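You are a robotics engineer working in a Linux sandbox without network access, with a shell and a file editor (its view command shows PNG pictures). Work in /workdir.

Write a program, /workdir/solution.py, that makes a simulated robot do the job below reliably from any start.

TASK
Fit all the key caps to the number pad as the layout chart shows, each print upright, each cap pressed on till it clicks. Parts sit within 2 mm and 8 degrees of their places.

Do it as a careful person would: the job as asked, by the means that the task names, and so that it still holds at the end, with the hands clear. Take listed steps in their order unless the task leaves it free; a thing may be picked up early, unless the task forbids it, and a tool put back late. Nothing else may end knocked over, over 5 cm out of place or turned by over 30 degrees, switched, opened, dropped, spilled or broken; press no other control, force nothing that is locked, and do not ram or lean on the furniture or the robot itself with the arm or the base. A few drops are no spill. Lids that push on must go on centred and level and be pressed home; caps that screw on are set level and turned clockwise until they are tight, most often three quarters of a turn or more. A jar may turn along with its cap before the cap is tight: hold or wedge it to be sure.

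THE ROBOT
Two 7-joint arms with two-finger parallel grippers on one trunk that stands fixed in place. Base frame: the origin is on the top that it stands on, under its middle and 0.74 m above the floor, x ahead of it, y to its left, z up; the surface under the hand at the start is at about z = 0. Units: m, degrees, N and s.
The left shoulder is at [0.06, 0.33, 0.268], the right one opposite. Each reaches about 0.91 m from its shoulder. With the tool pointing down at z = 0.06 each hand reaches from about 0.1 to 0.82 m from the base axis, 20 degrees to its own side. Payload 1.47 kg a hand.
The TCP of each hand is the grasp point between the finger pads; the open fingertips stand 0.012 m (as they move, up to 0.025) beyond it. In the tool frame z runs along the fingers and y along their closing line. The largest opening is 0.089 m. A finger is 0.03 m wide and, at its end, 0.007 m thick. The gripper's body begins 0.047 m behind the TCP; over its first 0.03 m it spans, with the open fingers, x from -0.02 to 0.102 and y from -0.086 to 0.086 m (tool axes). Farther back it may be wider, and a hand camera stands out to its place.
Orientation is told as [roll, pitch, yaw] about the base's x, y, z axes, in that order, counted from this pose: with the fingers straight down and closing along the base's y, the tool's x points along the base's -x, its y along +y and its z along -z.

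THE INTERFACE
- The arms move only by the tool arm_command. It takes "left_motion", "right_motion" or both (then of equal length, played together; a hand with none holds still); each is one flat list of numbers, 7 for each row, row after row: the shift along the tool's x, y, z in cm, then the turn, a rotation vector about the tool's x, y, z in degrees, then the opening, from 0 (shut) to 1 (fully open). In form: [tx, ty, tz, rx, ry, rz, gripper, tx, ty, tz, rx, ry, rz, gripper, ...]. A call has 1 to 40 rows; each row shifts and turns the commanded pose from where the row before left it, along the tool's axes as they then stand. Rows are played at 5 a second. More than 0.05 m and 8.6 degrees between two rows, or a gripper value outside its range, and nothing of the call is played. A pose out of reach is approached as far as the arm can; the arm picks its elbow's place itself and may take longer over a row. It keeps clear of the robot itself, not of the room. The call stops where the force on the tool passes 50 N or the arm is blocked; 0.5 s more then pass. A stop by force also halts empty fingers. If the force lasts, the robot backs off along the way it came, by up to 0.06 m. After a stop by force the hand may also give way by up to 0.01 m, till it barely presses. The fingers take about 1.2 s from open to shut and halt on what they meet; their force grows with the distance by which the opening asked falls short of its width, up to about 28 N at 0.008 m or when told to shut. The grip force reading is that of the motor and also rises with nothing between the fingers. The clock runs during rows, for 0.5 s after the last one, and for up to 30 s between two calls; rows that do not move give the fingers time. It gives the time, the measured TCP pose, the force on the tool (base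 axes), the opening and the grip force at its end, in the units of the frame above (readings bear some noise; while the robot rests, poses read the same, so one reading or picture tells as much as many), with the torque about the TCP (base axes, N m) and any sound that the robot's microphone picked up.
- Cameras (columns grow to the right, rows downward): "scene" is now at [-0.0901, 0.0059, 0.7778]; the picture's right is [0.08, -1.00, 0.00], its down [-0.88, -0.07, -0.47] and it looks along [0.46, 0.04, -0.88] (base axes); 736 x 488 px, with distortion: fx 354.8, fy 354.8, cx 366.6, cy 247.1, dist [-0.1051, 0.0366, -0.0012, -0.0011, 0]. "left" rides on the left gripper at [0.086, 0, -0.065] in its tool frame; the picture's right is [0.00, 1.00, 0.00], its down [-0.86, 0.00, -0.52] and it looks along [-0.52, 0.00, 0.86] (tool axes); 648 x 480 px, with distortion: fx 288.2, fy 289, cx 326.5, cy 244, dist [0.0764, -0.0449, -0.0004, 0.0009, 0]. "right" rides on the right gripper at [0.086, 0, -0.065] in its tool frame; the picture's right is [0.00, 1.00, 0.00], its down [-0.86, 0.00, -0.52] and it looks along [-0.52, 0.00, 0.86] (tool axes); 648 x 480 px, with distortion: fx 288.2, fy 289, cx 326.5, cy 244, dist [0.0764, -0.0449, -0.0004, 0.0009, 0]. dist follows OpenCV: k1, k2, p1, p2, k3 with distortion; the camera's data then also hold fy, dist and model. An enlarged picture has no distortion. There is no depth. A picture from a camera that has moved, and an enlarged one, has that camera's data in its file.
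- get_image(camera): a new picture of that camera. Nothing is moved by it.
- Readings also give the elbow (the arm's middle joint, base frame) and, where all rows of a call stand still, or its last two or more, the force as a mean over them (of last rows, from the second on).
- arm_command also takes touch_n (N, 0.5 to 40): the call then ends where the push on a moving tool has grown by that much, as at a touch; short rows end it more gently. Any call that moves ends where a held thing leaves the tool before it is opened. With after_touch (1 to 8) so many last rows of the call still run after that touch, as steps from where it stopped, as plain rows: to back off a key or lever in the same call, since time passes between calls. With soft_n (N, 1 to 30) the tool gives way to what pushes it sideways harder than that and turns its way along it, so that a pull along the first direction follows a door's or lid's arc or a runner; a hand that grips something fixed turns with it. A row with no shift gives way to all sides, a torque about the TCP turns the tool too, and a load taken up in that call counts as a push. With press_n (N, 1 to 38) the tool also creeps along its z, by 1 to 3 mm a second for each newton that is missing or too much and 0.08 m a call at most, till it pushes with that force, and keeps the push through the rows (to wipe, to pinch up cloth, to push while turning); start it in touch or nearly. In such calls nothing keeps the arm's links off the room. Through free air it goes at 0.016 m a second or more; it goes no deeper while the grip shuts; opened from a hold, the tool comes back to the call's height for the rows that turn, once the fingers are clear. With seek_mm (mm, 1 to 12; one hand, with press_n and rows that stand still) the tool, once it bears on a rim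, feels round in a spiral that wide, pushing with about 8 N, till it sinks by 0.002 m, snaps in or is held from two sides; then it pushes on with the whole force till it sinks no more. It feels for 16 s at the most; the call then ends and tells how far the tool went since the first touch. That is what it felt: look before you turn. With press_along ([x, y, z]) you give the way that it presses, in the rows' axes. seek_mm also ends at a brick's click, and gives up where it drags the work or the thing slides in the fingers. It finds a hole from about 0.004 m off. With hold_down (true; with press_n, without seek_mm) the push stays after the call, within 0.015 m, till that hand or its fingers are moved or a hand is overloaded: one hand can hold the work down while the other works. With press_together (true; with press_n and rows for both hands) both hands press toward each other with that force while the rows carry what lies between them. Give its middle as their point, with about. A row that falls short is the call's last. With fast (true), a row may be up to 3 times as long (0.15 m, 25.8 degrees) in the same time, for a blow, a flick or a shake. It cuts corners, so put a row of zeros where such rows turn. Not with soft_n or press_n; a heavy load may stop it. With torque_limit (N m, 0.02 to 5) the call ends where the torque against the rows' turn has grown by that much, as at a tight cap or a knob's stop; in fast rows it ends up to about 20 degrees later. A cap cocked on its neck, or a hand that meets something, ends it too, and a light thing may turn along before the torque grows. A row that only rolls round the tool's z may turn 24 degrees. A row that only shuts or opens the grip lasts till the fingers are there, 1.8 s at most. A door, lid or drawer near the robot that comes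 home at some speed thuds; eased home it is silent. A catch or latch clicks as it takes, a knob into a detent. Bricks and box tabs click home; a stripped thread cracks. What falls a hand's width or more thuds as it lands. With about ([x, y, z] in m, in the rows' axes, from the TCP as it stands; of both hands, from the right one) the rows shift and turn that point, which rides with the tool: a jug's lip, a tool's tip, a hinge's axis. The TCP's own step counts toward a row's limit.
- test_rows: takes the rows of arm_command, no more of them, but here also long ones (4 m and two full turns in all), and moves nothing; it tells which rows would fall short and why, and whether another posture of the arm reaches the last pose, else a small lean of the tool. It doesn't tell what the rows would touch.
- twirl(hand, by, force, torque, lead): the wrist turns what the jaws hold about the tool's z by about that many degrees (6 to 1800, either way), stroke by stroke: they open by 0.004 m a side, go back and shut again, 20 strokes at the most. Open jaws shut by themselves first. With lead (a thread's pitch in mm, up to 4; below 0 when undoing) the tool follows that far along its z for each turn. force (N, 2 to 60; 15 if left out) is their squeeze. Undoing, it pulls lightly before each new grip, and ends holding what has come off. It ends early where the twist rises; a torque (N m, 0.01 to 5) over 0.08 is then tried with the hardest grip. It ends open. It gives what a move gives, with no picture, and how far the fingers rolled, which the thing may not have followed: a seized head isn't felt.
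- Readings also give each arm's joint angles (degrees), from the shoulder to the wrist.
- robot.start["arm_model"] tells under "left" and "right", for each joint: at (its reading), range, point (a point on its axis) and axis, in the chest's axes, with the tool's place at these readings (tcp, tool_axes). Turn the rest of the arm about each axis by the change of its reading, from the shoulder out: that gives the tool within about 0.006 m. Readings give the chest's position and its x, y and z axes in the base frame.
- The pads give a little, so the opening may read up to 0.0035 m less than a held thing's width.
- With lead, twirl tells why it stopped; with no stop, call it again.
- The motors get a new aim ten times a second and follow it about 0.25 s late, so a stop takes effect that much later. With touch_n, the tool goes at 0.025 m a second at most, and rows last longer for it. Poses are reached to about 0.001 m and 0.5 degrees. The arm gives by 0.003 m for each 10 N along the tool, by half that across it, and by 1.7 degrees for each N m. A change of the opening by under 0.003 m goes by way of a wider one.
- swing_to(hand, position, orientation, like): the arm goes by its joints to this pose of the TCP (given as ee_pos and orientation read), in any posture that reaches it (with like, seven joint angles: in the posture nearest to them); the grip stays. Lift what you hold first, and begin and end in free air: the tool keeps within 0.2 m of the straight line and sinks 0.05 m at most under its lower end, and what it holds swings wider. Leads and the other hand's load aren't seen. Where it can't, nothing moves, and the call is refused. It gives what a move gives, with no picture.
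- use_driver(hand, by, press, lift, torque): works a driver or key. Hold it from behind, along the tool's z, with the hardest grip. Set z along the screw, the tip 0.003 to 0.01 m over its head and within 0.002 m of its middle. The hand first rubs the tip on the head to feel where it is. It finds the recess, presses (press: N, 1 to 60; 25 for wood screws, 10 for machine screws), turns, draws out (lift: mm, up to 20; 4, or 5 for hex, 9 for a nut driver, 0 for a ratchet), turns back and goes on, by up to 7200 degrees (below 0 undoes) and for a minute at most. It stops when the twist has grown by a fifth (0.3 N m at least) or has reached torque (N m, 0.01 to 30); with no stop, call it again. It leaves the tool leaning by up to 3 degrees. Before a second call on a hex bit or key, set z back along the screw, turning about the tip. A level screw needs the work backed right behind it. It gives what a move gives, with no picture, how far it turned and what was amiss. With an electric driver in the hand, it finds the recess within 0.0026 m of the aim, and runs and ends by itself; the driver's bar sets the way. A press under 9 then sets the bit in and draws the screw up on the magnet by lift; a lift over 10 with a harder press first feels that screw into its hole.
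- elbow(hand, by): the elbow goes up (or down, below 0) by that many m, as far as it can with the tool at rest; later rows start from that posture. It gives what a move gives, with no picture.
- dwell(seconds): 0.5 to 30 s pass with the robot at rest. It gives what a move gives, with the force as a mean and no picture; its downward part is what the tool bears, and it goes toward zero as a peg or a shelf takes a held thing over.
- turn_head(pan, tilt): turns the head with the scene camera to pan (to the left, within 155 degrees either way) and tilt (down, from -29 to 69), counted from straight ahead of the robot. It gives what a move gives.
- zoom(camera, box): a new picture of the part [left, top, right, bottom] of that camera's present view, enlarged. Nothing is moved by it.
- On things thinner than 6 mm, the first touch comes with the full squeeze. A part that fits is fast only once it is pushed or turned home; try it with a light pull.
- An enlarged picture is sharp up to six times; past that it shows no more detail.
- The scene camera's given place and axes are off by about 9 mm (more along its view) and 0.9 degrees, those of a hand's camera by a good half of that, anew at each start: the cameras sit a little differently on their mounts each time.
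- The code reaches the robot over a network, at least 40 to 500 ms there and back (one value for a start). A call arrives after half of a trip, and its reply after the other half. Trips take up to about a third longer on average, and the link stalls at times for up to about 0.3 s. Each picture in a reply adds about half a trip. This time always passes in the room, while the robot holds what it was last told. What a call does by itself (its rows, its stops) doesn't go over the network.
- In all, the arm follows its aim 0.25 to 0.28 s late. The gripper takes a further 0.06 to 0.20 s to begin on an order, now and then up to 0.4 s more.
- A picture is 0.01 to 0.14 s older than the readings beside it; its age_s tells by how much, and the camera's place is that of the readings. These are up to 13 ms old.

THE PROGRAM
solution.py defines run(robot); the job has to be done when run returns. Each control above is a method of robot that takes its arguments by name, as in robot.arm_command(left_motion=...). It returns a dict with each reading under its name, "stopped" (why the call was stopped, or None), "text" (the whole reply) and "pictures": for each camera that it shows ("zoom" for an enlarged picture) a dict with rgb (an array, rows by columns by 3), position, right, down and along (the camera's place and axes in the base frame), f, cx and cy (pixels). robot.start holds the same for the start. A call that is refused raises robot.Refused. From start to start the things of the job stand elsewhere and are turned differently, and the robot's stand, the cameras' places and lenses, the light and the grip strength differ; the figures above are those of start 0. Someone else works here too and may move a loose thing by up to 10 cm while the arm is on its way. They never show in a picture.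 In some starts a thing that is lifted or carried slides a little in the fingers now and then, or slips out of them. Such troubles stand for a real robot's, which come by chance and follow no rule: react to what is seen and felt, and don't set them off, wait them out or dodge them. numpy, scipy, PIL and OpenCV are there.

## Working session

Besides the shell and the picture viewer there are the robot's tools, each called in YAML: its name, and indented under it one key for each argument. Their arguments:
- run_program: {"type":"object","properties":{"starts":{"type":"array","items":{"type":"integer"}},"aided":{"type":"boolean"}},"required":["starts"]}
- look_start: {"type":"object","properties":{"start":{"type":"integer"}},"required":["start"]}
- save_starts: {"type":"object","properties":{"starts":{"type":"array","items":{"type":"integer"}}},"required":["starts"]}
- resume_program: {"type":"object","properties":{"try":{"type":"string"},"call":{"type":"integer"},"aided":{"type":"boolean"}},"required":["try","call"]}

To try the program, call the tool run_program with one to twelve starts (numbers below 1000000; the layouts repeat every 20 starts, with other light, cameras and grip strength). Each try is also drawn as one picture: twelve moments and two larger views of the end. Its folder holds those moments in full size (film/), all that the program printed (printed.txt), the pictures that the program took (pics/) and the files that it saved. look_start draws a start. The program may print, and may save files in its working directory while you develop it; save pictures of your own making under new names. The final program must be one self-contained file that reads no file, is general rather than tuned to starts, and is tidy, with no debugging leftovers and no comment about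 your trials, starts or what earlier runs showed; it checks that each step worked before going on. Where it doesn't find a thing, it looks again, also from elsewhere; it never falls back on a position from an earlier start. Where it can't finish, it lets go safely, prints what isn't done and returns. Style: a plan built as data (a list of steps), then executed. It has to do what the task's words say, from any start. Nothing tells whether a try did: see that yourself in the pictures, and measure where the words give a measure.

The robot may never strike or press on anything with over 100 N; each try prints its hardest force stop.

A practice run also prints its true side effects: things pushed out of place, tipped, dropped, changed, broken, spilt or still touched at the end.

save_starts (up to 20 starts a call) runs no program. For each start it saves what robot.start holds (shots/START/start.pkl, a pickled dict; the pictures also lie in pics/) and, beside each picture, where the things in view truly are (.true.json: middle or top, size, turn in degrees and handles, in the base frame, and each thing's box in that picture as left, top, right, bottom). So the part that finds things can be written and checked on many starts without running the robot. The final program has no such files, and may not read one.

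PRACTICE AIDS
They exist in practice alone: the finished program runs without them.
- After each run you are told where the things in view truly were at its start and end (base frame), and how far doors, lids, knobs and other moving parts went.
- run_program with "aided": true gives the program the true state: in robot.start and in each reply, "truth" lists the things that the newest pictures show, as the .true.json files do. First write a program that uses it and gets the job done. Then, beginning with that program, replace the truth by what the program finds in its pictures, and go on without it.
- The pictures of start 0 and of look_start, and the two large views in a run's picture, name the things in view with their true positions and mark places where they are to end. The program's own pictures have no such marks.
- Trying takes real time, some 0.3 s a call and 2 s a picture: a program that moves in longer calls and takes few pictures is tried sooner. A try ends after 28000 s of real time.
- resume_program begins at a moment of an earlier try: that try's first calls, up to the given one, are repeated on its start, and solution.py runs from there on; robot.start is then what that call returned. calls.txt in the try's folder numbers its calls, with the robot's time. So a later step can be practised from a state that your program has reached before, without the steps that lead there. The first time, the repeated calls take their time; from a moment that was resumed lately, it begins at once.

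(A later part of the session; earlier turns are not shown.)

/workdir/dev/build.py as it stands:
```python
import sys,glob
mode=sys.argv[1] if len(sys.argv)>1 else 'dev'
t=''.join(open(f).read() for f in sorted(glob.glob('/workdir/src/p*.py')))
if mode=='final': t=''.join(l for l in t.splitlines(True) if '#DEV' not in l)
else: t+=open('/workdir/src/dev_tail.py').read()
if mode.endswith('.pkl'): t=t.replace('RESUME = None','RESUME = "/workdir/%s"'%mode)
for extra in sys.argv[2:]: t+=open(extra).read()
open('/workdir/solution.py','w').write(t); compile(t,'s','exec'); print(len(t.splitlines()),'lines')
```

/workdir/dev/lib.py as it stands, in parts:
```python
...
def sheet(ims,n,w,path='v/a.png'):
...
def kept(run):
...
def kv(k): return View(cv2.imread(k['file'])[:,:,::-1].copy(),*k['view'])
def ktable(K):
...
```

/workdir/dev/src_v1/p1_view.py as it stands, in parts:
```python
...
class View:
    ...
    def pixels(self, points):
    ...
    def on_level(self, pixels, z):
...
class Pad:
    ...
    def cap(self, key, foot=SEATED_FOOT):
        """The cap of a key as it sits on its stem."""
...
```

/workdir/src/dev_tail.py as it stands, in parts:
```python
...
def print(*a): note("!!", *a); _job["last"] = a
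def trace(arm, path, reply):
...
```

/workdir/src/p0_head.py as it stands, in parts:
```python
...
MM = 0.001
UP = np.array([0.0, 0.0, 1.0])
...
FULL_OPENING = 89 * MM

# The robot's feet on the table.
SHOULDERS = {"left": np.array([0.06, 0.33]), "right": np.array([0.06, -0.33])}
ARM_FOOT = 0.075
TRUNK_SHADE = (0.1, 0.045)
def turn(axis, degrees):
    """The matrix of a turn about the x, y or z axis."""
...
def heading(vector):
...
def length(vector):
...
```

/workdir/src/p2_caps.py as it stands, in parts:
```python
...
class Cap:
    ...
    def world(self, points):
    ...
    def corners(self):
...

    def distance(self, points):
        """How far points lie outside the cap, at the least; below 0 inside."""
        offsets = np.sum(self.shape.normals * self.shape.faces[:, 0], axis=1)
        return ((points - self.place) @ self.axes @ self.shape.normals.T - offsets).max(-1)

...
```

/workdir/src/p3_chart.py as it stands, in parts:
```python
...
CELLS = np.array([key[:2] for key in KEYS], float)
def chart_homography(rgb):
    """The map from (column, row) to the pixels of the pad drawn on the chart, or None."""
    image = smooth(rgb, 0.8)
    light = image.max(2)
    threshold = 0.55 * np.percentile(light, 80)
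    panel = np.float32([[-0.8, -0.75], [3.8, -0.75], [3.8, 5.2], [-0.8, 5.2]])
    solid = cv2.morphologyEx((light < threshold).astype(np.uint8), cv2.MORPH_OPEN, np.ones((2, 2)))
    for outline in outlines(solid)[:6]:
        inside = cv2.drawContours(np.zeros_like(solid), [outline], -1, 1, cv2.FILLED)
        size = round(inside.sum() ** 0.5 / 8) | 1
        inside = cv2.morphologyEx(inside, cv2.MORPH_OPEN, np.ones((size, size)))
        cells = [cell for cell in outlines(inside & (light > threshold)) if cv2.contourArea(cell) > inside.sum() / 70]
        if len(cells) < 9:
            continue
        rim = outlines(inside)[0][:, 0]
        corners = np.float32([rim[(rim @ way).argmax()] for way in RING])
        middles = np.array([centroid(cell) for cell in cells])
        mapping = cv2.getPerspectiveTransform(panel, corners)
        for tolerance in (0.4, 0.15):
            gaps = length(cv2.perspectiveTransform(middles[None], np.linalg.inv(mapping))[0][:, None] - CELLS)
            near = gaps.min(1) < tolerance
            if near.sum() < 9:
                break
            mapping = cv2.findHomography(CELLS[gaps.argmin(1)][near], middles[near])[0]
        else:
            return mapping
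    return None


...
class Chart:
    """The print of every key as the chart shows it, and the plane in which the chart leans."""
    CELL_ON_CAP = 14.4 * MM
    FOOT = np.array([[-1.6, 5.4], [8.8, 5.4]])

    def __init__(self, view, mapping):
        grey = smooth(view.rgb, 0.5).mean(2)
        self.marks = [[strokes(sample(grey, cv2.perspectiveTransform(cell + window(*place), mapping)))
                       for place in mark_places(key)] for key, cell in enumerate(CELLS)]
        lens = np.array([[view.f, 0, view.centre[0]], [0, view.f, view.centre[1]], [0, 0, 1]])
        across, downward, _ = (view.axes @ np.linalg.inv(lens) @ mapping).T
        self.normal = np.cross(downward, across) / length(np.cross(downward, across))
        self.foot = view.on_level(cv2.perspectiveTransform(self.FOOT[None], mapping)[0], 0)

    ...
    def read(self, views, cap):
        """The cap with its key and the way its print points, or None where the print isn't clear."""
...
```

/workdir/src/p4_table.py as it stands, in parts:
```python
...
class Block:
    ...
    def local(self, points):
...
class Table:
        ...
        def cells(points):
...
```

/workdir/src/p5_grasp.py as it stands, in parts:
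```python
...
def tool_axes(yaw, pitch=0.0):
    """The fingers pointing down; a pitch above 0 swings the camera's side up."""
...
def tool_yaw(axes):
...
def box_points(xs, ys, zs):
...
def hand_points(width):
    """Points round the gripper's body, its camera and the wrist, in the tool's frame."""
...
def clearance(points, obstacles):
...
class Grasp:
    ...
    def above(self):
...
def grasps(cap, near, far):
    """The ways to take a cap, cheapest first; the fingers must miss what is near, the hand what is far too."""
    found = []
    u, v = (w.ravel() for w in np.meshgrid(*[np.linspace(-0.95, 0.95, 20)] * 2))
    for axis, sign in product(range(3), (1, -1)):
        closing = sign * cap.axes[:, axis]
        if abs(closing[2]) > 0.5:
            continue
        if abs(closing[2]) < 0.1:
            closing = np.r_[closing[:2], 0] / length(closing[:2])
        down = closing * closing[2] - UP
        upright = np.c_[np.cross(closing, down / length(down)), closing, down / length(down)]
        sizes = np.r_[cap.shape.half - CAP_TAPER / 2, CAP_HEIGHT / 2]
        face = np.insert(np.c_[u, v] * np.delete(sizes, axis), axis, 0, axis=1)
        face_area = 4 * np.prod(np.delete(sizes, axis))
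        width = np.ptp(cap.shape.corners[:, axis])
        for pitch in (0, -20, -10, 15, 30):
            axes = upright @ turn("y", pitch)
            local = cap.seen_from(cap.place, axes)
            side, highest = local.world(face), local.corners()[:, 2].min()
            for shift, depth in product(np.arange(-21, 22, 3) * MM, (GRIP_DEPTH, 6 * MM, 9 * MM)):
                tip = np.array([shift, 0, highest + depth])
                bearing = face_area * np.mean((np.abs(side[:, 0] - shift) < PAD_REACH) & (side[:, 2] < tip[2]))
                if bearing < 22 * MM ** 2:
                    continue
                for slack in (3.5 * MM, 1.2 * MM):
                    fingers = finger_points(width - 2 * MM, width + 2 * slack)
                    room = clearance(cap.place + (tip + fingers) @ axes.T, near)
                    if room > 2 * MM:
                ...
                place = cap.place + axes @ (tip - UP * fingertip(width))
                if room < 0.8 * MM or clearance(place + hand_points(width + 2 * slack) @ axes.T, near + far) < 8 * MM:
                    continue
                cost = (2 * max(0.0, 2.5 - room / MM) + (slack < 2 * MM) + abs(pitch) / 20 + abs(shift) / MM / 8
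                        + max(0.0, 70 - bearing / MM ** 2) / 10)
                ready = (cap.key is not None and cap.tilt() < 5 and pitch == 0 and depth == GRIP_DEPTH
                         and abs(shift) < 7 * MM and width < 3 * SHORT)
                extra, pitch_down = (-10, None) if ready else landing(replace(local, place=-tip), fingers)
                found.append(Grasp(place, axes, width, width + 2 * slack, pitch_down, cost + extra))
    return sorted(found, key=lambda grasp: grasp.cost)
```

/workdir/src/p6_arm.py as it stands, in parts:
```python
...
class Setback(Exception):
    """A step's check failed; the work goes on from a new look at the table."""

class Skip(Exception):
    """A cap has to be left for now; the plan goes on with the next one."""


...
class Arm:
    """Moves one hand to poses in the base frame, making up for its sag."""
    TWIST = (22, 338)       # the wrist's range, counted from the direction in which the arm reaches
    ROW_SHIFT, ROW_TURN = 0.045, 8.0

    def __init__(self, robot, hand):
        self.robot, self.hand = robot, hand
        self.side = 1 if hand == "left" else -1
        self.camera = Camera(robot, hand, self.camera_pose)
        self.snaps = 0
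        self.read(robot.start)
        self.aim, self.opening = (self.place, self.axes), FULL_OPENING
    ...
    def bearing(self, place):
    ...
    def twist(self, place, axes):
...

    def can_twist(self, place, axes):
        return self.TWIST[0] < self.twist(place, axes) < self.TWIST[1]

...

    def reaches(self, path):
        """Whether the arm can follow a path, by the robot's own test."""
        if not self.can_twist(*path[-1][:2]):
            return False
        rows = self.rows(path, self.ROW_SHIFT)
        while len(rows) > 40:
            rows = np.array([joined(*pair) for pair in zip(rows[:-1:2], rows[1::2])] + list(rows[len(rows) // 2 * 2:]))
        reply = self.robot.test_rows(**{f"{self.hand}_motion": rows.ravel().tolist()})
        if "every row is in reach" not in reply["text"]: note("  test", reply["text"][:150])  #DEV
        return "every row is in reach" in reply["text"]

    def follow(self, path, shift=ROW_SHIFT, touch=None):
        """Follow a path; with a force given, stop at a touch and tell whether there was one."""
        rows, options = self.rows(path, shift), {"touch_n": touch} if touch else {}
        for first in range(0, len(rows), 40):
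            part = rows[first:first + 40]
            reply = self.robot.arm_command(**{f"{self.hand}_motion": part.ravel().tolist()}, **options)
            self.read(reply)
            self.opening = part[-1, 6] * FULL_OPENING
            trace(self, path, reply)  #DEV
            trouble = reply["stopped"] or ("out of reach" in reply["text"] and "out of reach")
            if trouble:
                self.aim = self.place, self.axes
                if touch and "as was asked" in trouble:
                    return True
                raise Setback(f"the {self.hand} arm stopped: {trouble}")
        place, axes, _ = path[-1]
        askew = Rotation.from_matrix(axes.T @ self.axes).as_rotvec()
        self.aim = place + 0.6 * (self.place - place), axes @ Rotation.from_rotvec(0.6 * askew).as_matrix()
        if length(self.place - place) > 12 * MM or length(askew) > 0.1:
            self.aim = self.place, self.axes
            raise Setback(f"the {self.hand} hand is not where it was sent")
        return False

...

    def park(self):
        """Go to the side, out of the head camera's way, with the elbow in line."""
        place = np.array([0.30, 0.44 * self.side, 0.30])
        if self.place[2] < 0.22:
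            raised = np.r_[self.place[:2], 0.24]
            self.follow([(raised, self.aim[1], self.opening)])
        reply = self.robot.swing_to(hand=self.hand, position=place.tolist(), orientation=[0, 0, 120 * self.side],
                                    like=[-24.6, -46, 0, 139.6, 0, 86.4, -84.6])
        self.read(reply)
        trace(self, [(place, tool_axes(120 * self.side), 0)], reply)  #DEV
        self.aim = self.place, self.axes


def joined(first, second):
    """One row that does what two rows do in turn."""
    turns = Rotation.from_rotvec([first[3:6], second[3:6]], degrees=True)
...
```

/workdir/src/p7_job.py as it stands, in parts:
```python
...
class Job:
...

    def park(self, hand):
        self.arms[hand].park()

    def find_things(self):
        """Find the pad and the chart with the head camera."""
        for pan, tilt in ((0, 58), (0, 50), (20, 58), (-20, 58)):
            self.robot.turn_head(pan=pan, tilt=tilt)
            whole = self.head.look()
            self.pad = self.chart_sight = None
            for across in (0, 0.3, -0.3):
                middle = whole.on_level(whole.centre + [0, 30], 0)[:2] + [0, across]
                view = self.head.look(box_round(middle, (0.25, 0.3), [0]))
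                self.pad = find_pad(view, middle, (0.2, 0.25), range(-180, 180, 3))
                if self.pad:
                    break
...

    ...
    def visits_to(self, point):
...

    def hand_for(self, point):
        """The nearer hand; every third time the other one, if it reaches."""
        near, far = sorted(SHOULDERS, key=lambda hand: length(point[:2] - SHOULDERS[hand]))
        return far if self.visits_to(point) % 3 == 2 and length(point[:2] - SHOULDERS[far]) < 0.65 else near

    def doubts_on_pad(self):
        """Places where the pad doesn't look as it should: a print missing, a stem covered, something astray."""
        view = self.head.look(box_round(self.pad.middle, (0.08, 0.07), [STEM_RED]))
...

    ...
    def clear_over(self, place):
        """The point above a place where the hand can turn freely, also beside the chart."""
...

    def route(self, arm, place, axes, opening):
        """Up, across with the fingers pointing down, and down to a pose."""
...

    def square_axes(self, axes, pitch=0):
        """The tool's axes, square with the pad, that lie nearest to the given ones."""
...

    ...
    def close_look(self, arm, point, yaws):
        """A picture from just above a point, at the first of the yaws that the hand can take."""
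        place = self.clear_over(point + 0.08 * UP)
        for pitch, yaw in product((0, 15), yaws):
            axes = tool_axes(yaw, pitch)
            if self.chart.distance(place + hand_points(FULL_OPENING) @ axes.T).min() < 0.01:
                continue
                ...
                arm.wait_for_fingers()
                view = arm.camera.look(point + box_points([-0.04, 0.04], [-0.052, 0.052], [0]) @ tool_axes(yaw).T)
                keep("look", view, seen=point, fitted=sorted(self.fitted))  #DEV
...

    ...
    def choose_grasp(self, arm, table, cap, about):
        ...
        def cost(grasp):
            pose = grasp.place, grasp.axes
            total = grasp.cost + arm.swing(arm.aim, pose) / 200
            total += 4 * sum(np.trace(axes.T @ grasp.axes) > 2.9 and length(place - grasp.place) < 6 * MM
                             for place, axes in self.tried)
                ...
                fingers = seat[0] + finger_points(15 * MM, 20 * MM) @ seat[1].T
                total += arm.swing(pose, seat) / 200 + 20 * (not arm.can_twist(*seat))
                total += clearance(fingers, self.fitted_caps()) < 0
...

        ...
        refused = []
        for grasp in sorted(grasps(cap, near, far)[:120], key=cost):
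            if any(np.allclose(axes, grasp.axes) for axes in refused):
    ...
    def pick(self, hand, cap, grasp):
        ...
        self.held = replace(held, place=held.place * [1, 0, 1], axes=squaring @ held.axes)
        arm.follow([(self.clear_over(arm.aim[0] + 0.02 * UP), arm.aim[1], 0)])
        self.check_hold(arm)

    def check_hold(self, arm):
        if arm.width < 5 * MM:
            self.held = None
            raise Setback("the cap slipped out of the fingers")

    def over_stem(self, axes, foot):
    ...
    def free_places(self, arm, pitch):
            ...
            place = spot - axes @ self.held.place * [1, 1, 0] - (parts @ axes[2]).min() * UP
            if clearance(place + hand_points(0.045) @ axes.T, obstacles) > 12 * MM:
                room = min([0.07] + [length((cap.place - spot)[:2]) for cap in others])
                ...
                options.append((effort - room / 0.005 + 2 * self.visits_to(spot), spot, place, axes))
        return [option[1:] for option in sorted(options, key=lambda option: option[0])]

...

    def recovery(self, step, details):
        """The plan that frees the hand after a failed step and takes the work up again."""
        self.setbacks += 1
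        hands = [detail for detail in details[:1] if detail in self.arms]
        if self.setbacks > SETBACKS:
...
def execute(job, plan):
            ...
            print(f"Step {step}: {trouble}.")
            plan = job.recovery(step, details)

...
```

run_program:
  starts: [212]
  aided: true

```text
start 212: the program ran to its end; ended at 29 s after 19 calls; force stops 0; side effects: none; picture: runs/016_start212/film.png
truly, at the start (base frame, m): key cap middle [0.389, -0.062, 0.02], turned -111.0 degrees; key cap middle [0.273, 0.074, 0.02], turned 16.0 degrees; key cap middle [0.186, 0.053, 0.02], turned -132.0 degrees; key cap middle [0.39, 0.034, 0.02], turned 179.0 degrees; key cap middle [0.413, -0.109, 0.02], turned 1.0 degrees; key cap middle [0.132, 0.239, 0.02], turned -53.0 degrees; key cap middle [0.394, -0.173, 0.02], turned 107.0 degrees; key cap middle [0.389, 0.26, 0.02], turned -164.0 degrees; key cap middle [0.453, -0.218, 0.02], turned -159.0 degrees; key cap middle [0.343, 0.309, 0.02], turned -38.0 degrees; key cap middle [0.112, 0.158, 0.008], turned 179.0 degrees; key cap middle [0.176, 0.256, 0.02], turned 3.0 degrees; key cap middle [0.22, -0.297, 0.02], turned -148.0 degrees; key cap middle [0.345, -0.24, 0.02], turned 169.0 degrees; key cap middle [0.203, -0.345, 0.014], turned 130.0 degrees; key cap middle [0.338, 0.091, 0.02], turned -38.0 degrees
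truly, at the end (base frame, m): key cap middle [0.389, -0.062, 0.02], turned -111.0 degrees; key cap middle [0.273, 0.074, 0.02], turned 16.0 degrees; key cap middle [0.186, 0.053, 0.02], turned -132.0 degrees; key cap middle [0.39, 0.034, 0.02], turned 179.0 degrees; key cap middle [0.413, -0.109, 0.02], turned 1.0 degrees; key cap middle [0.132, 0.239, 0.02], turned -53.0 degrees; key cap middle [0.394, -0.173, 0.02], turned 107.0 degrees; key cap middle [0.389, 0.26, 0.02], turned -164.0 degrees; key cap middle [0.453, -0.218, 0.02], turned -159.0 degrees; key cap middle [0.343, 0.309, 0.02], turned -38.0 degrees; key cap middle [0.112, 0.158, 0.008], turned 179.0 degrees; key cap middle [0.176, 0.256, 0.02], turned 3.0 degrees; key cap middle [0.22, -0.297, 0.02], turned -148.0 degrees; key cap middle [0.345, -0.24, 0.02], turned 169.0 degrees; key cap middle [0.203, -0.345, 0.014], turned 130.0 degrees; key cap middle [0.338, 0.091, 0.02], turned -38.0 degrees
[-21. -43.  -2. 141.  -2.  82. -83.] [-21. -43.  -2. 141.  -2.  82. -82.] [-0.093, 0.2725, 0.5165]
[ -53.  -46.   19.  141.   14.   84. -100.] [ -52.  -46.   19.  141.   14.   84. -100.] [-0.0328, 0.1794, 0.5068]
[ -66.  -37.   21.  135.   12.   80. -111.] [ -66.  -37.   21.  135.   12.   80. -111.] [0.0181, 0.1941, 0.5311]
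[ 17. -51. -28. 140. -21.  88. -60.] [ 18. -51. -28. 140. -21.  88. -60.] [-0.1221, 0.4117, 0.4889]
[ -37.  -41.  -13.  139.   -8.   81. -106.] [ -37.  -41.  -13.  139.   -8.   81. -106.] [-0.0674, 0.2468, 0.5223]
[ 38. -54. -39. 136. -30.  91. -48.] [ 38. -54. -39. 136. -30.  91. -48.] [-0.0847, 0.485, 0.477]
```

```bash
cd /workdir && python - <<'E'
exec(open('dev/lib.py').read())
F=sorted(glob.glob('runs/016_start212/pics/*scene.png'))[-6:]
sheet([cv2.imread(f)[130:430,:,::-1] for f in F],2,736)
E
```

```text
(no output)
```

View /workdir/v/a.png

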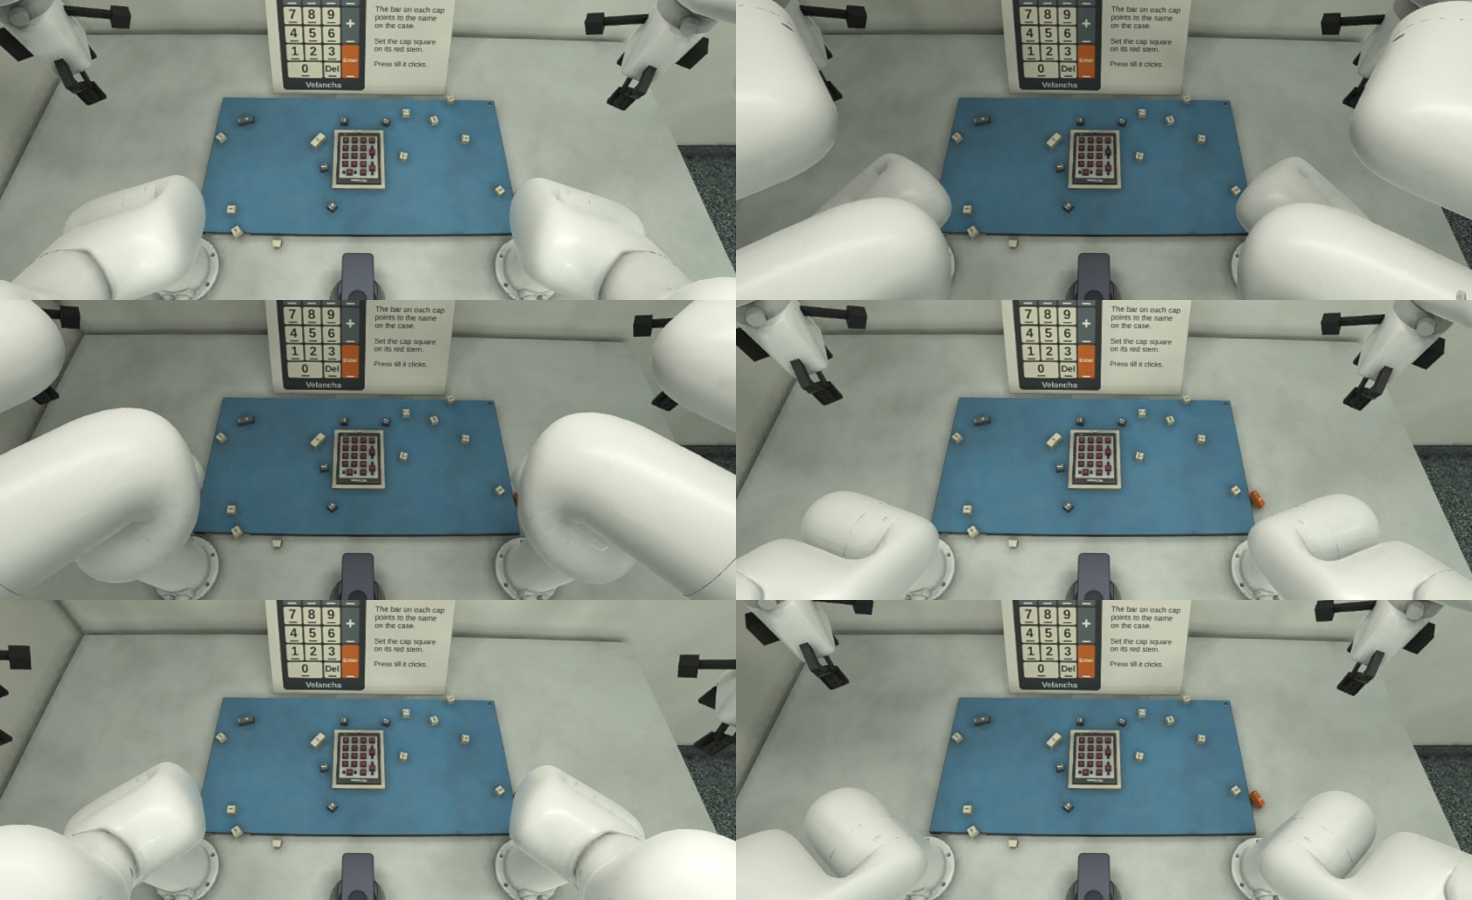

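```bash
cd /workdir && cat > dev/ed.py <<'E'
def sub(f,a,b):
    f='/workdir/src/'+[x for x in __import__('os').listdir('/workdir/src') if x.startswith(f)][0]
    s=open(f).read(); assert s.count(a)>=1,(f,a); open(f,'w').write(s.replace(a,b))
def between(f,a,b,new):
    """replace from the start of a up to (not including) b"""
    f='/workdir/src/'+[x for x in __import__('os').listdir('/workdir/src') if x.startswith(f)][0]
    s=open(f).read(); i=s.index(a); j=s.index(b,i) if b else len(s); open(f,'w').write(s[:i]+new+s[j:])
E
python - <<'E'
exec(open('/workdir/dev/ed.py').read())
# chart plane
between('p3','        lens = np.array([[view.f','    def distance(self','''        pixels = cv2.perspectiveTransform(CELLS[None], mapping)[0]

        def on_chart(cells, x, y, yaw, size):
            axes = turn("z", yaw) @ turn("y", self.LEAN)
            return np.r_[x, y, 0] + size * (np.outer(self.FOOT_ROW - cells[:, 1], axes[:, 2]) - np.outer(cells[:, 0], axes[:, 1]))

        guess = np.r_[view.on_level(cv2.perspectiveTransform(np.array([[[0, self.FOOT_ROW]]]), mapping)[0, 0], 0)[:2], 0, 0.04]
        pose = least_squares(lambda pose: (view.pixels(on_chart(CELLS, *pose)) - pixels).ravel(), guess).x
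        self.normal = -(turn("z", pose[2]) @ turn("y", self.LEAN))[:, 0]
        self.foot = on_chart(np.c_[self.SIDES, [self.FOOT_ROW] * 2], *pose)
        self.miss = np.abs(view.pixels(on_chart(CELLS, *pose)) - pixels).max(), pose  #DEV

''')
sub('p3','''    FOOT = np.array([[-1.6, 5.4], [8.8, 5.4]])
''','''    FOOT_ROW, SIDES = 5.4, (-1.6, 8.8)      # the board's edges, in cells of the pad drawn on it
    LEAN = 31
''')
# arm
sub('p6','''class Skip(Exception):''','''class Slip(Setback):
    """The cap has left the fingers."""


class Skip(Exception):''')
between('p6','    def can_twist(','    def reaches(','''    def span(self, place, axes):
        """About how far the wrist is from the shoulder in a pose."""
        apart = (np.r_[SHOULDERS[self.hand], SHOULDER_HEIGHT] - place) @ axes + WRIST_BEHIND * UP
        return np.hypot(length(apart[:2]) - WRIST_ASIDE, apart[2])

    def can_take(self, place, axes):
        """Whether a pose is worth testing."""
        return self.TWIST[0] < self.twist(place, axes) < self.TWIST[1] and self.SPAN[0] < self.span(place, axes) < self.SPAN[1]

    def line(self, start, goal, count):
        """Places along a line that bends round the shoulder where it would pass too close."""
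        shoulder = SHOULDERS[self.hand]
        radius = min(TURNING_ROOM, length(start[:2] - shoulder), length(goal[:2] - shoulder))
        return np.array([away_from(shoulder, radius, place) for place in np.linspace(start, goal, count + 1)])

    def rows(self, path, shift):
        """The rows along a path of (place, axes, opening); the wrist turns the way that its range allows."""
        rows, (place, axes) = [], self.aim
        for goal, goal_axes, opening in path:
            yaws = [self.bearing(p) + self.side * self.twist(p, a) for p, a in ((place, axes), (goal, goal_axes))]
            lean, goal_lean = (turn("z", -yaw) @ a for yaw, a in zip(yaws, (axes, goal_axes)))
            leaning = Rotation.from_matrix(lean.T @ goal_lean).as_rotvec()
            swing = yaws[1] - yaws[0]
            count = int(np.ceil(max(20 * length(np.diff(self.line(place, goal, 20), axis=0)).max() / shift, 0.1,
                                    (abs(swing) + np.degrees(length(leaning))) / self.ROW_TURN)))
            for share, step in zip(np.arange(1, count + 1) / count, np.diff(self.line(place, goal, count), axis=0)):
                turned = turn("z", yaws[0] + share * swing) @ lean @ Rotation.from_rotvec(share * leaning).as_matrix()
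                rows.append([*(100 * step @ axes), *Rotation.from_matrix(axes.T @ turned).as_rotvec(degrees=True),
                             min(1.0, opening / FULL_OPENING)])
                axes = turned
            place = goal
        return np.array(rows).round(4)

''')
sub('p6','if not self.can_twist(*path[-1][:2]):','if not self.can_take(*path[-1][:2]):')
sub('p6','''    ROW_SHIFT, ROW_TURN''','''    SPAN = (0.15, 0.64)     # the elbow's range, as the distance from shoulder to wrist
    ROW_SHIFT, ROW_TURN''')
sub('p6','''                raise Setback(f"the {self.hand} arm stopped: {trouble}")''','''                if "left the tool" in trouble:
                    raise Slip("the cap slipped out of the fingers")
                raise Setback(f"the {self.hand} arm stopped: {trouble}")''')
between('p6','    def park(self):','        self.read(reply)\n        trace(self, [(place','''    def park(self):
        """Swing to the side, with the elbow out of the head camera's way."""
        place = np.array([0.33, 0.44 * self.side, 0.30])
        reply = self.robot.swing_to(hand=self.hand, position=place.tolist(), orientation=[0, 0, 120 * self.side],
                                    like=[38, -54, -39, 136, -30, 91, -48])
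''')
sub('p6','''def joined(''','''def away_from(middle, radius, place):
    """A place, moved outward on its level if it lies within a circle."""
    offset = place[:2] - middle
    return np.r_[middle + offset * max(1, radius / length(offset)), place[2]]


def joined(''')
sub('p0','''# The robot's feet on the table.
SHOULDERS = {"left": np.array([0.06, 0.33]), "right": np.array([0.06, -0.33])}
''','''# The arms, and the robot's feet on the table.
SHOULDERS = {"left": np.array([0.06, 0.33]), "right": np.array([0.06, -0.33])}
SHOULDER_HEIGHT = 0.268
WRIST_BEHIND, WRIST_ASIDE = 0.247, 0.076    # from the TCP
TURNING_ROOM = 0.25         # from a shoulder to where a hand can point down and turn freely
''')
# grasps
sub('p5','for pitch in (0, -20, -10, 15, 30):','for pitch in (0, -20, -10, 15, 30, 45, 60):')
sub('p5','''            side, highest = local.world(face), local.corners()[:, 2].min()
''','''            side, highest, alike = local.world(face), local.corners()[:, 2].min(), []
''')
sub('p5','''                found.append(Grasp(place, axes, width, width + 2 * slack, pitch_down, cost + extra))
    return sorted(found, key=lambda grasp: grasp.cost)''','''                alike.append(Grasp(place, axes, width, width + 2 * slack, pitch_down, cost + extra))
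            found += sorted(alike, key=lambda grasp: grasp.cost)[:3]
    return found''')
sub('p5','The ways to take a cap, cheapest first; the','The best ways to take a cap; the')
# job
between('p7','    def park(self, hand):','    def find_things','''    def park(self, hand):
        """Rise, by the first way that is in reach, and swing aside."""
        arm = self.arms[hand]
        if arm.place[2] < 0.22:
            start, axes = arm.aim
            stage, level = self.stage_for(start), tool_axes(tool_yaw(axes))
            raised = [(np.r_[stage[:2], 0.24], level, arm.opening)]
            ways = (self.way_out(arm) + raised, [(stage, level, arm.opening)] + raised,
                    [(np.r_[start[:2], 0.24], axes, arm.opening)], [(self.clear_over(start), axes, arm.opening)])
            arm.follow(next((path for path in ways if arm.reaches(path, anyhow=True)), []))
        arm.park()

''')
sub('p6','''    def reaches(self, path):
        """Whether the arm can follow a path, by the robot's own test."""
        if not self.can_take(''','''    def reaches(self, path, anyhow=False):
        """Whether the arm can follow a path, by the robot's own test; unless anyhow, to a pose that it can well take."""
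        if not anyhow and not self.can_take(''')
sub('p7','''            arm.follow(next((path for path in ways if arm.reaches(path, anyhow=True)), []))
''','''            for path in islice((path for path in ways if arm.reaches(path, anyhow=True)), 1):
                arm.follow(path)
''')
between('p7','    def route(self','    def square_axes','''    def stage_for(self, place):
        """The nearest point over a place that also leaves room beside the arms' feet."""
        for shoulder in SHOULDERS.values():
            place = away_from(shoulder, TURNING_ROOM, place)
        return self.clear_over(place)

    def way_up(self, place, axes):
        """The poses that lead from a pose to one in which the hand can turn freely."""
        poses = [(place, axes)]
        for point in (self.clear_over(place), self.stage_for(place)):
            if length(point - poses[-1][0]) > 3 * MM:
                poses.append((point, axes))
        if axes[2, 2] > -0.8:
            poses.append((poses[-1][0], tool_axes(tool_yaw(axes))))
        return poses

    def way_out(self, arm):
        return [(*pose, arm.opening) for pose in self.way_up(*arm.aim)[1:]]

    def route(self, arm, place, axes, opening):
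        """Up, across with the fingers pointing down, and down to a pose."""
        way_in = [(*pose, opening) for pose in self.way_up(place, axes)[::-1]]
        if length(place[:2] - arm.aim[0][:2]) < 0.04 and np.trace(axes.T @ arm.aim[1]) > 2.93:
            return [(self.clear_over(place), axes, opening)] * int(length(place[:2] - arm.aim[0][:2]) > 0.02) + way_in[-1:]
        return self.way_out(arm) + way_in

''')
between('p7','    def hand_for(self','    def doubts_on_pad','''    def hand_for(self, point):
        """The nearer hand, unless its own shoulder cramps it; every second time the other one, if it reaches."""
        hands = sorted(SHOULDERS, key=lambda hand: length(point[:2] - SHOULDERS[hand]))
        near, far = (length(point[:2] - SHOULDERS[hand]) for hand in hands)
        return hands[int(far < 0.8 and (self.visits_to(point) + (near < 0.21)) % 2)]

''')
between('p7','        place = self.clear_over(point + 0.08 * UP)\n        for pitch','            if self.chart.distance(place + hand','''        for (pitch, back), yaw in product(((0, 0), (15, 0), (-15, 0.02), (30, 0), (45, 0), (-25, 0.06), (60, 0)), yaws):
            axes = tool_axes(yaw, pitch)
            place = self.clear_over(point + axes @ [back, 0, -0.08])
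''')
sub('p7','''point + box_points([-0.04, 0.04], [-0.052, 0.052], [0]) @ tool_axes(yaw).T)''','''point + box_points([-0.04, 0.04], [-0.052, 0.052], [0]) @ tool_axes(yaw).T)''')
sub('p7','not arm.can_twist(*seat)','not arm.can_take(*seat)')
sub('p7','sorted(grasps(cap, near, far)[:120], key=cost):','sorted(grasps(cap, near, far), key=cost):')
sub('p7','''            total = grasp.cost + arm.swing(arm.aim, pose) / 200
''','''            total = grasp.cost + arm.swing(arm.aim, pose) / 200 + max(0.0, 0.18 - arm.span(*pose)) / 0.01
''')
sub('p7','''        arm.follow([(self.clear_over(arm.aim[0] + 0.02 * UP), arm.aim[1], 0)])
        self.check_hold(arm)

    def check_hold(self, arm):
        if arm.width < 5 * MM:
            self.held = None
            raise Setback("the cap slipped out of the fingers")
''','''        arm.follow([(arm.aim[0] + 8 * MM * UP, grasp.axes, 0), (grasp.above() + 8 * MM * UP, grasp.axes, 0)])
        self.check_hold(arm)

    def check_hold(self, arm):
        if arm.width < 5 * MM:
            raise Slip("the cap slipped out of the fingers")
''')
between('p7','            if clearance(place + hand_points(0.045)','        return [option[1:]','''            span = min(arm.span(*pose) for pose in self.way_up(place - 0.03 * axes[:, 2], axes))
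            if span < 0.19 or clearance(place + hand_points(0.045) @ axes.T, obstacles) < 12 * MM:
                continue
            room = min([0.07] + [length((cap.place - spot)[:2]) for cap in others])
            effort = arm.swing(arm.aim, (place, axes)) / 90 + length(spot[:2] - handy) / 0.1 + 2 * self.visits_to(spot)
            facing = axes @ self.held.axes[:, 2]
            if abs(facing[2]) < 0.7:
                effort += max(0.0, abs(arm.twist(spot, tool_axes(heading(-facing))) - 180) - 90) / 10
            options.append((effort - room / 0.005, spot, place, axes))
''')
sub('p7','''    def recovery(self, step, details):
        """The plan that frees the hand after a failed step and takes the work up again."""
        self.setbacks += 1
''','''    def recovery(self, step, details, trouble):
        """The plan that frees the hand after a failed step and takes the work up again."""
        self.setbacks += 1
        if isinstance(trouble, Slip):
            self.held = None
''')
sub('p7','job.recovery(step, details)','job.recovery(step, details, trouble)')
E
python dev/build.py; python dev/names.py; cat > dev/t_h.py <<'E'
exec(open('dev/lib.py').read())
for r in sorted(glob.glob('runs/015_*')):
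    T=ktable(kept(r)); c=T.chart; print(r[-3:], T.pad.middle*1000, (c.foot[:,:2]-T.pad.middle).ravel()*1000, c.miss)
E
python dev/t_h.py
```

```text
1772 lines
undefined set()
self attrs {'__dict__'}
unused {'__getattr__', 'persistent_load', 'persistent_id'}
202 [344.88  49.92] [ 187.34  221.54  189.67 -227.75] (np.float64(0.7408408799167887), array([0.53, 0.2 , 0.3 , 0.04]))
204 [344.79  49.9 ] [ 192.7   233.4   199.74 -223.29] (np.float64(4.4526185792469875), array([0.54, 0.21, 0.88, 0.04]))
207 [345.   -49.99] [ 187.68  220.23  188.63 -229.57] (np.float64(0.48286861571801865), array([0.53, 0.1 , 0.12, 0.04]))
210 [344.97 -50.03] [ 187.44  233.91  198.41 -215.47] (np.float64(0.48332072282971694), array([0.53, 0.11, 1.4 , 0.04]))
212 [294.91  -0.01] [ 188.    220.68  187.46 -229.14] (np.float64(0.6663118698038915), array([ 0.48,  0.15, -0.07,  0.04]))
214 [344.94  -0.03] [ 187.24  220.84  189.81 -228.34] (np.float64(0.45458840271325585), array([0.53, 0.15, 0.33, 0.04]))
216 [294.95  49.99] [ 186.9   221.09  189.33 -227.95] (np.float64(0.8622204843993018), array([0.48, 0.2 , 0.31, 0.04]))
218 [345.    49.94] [ 193.87  216.34  192.08 -240.31] (np.float64(3.7478507645535757), array([ 0.54,  0.2 , -0.22,  0.04]))
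```

```bash
cd /workdir && python - <<'E'
exec(open('/workdir/dev/ed.py').read())
sub('p3','''            mapping = cv2.findHomography(CELLS[gaps.argmin(1)][near], middles[near])[0]
''','''            mapping = np.linalg.inv(cv2.findHomography(middles[near], CELLS[gaps.argmin(1)][near], cv2.RANSAC, 0.025)[0])
''')
E
cat > dev/t_h.py <<'E'
exec(open('dev/lib.py').read())
for r in sorted(glob.glob('runs/015_*')):
    k=[k for k in kept(r) if k['tag']=='chart'][0]; v=kv(k); c=Chart(v,chart_homography(v.rgb)); print(r[-3:], (c.foot[:,:2]-k['pad']['middle']).ravel()*1000, round(c.miss[0],2))
E
python dev/t_h.py; python dev/build.py
```

```text
202 [ 187.34  221.52  189.72 -227.72] 0.72
204 [ 196.    232.79  198.6  -216.9 ] 0.57
207 [ 187.69  220.22  188.68 -229.53] 0.48
210 [ 187.45  233.89  198.44 -215.44] 0.46
212 [ 188.01  220.67  187.49 -229.11] 0.66
214 [ 187.26  220.83  189.85 -228.3 ] 0.46
216 [ 186.91  221.07  189.39 -227.92] 0.84
218 [ 196.23  215.81  191.73 -235.21] 0.69
1772 lines
```

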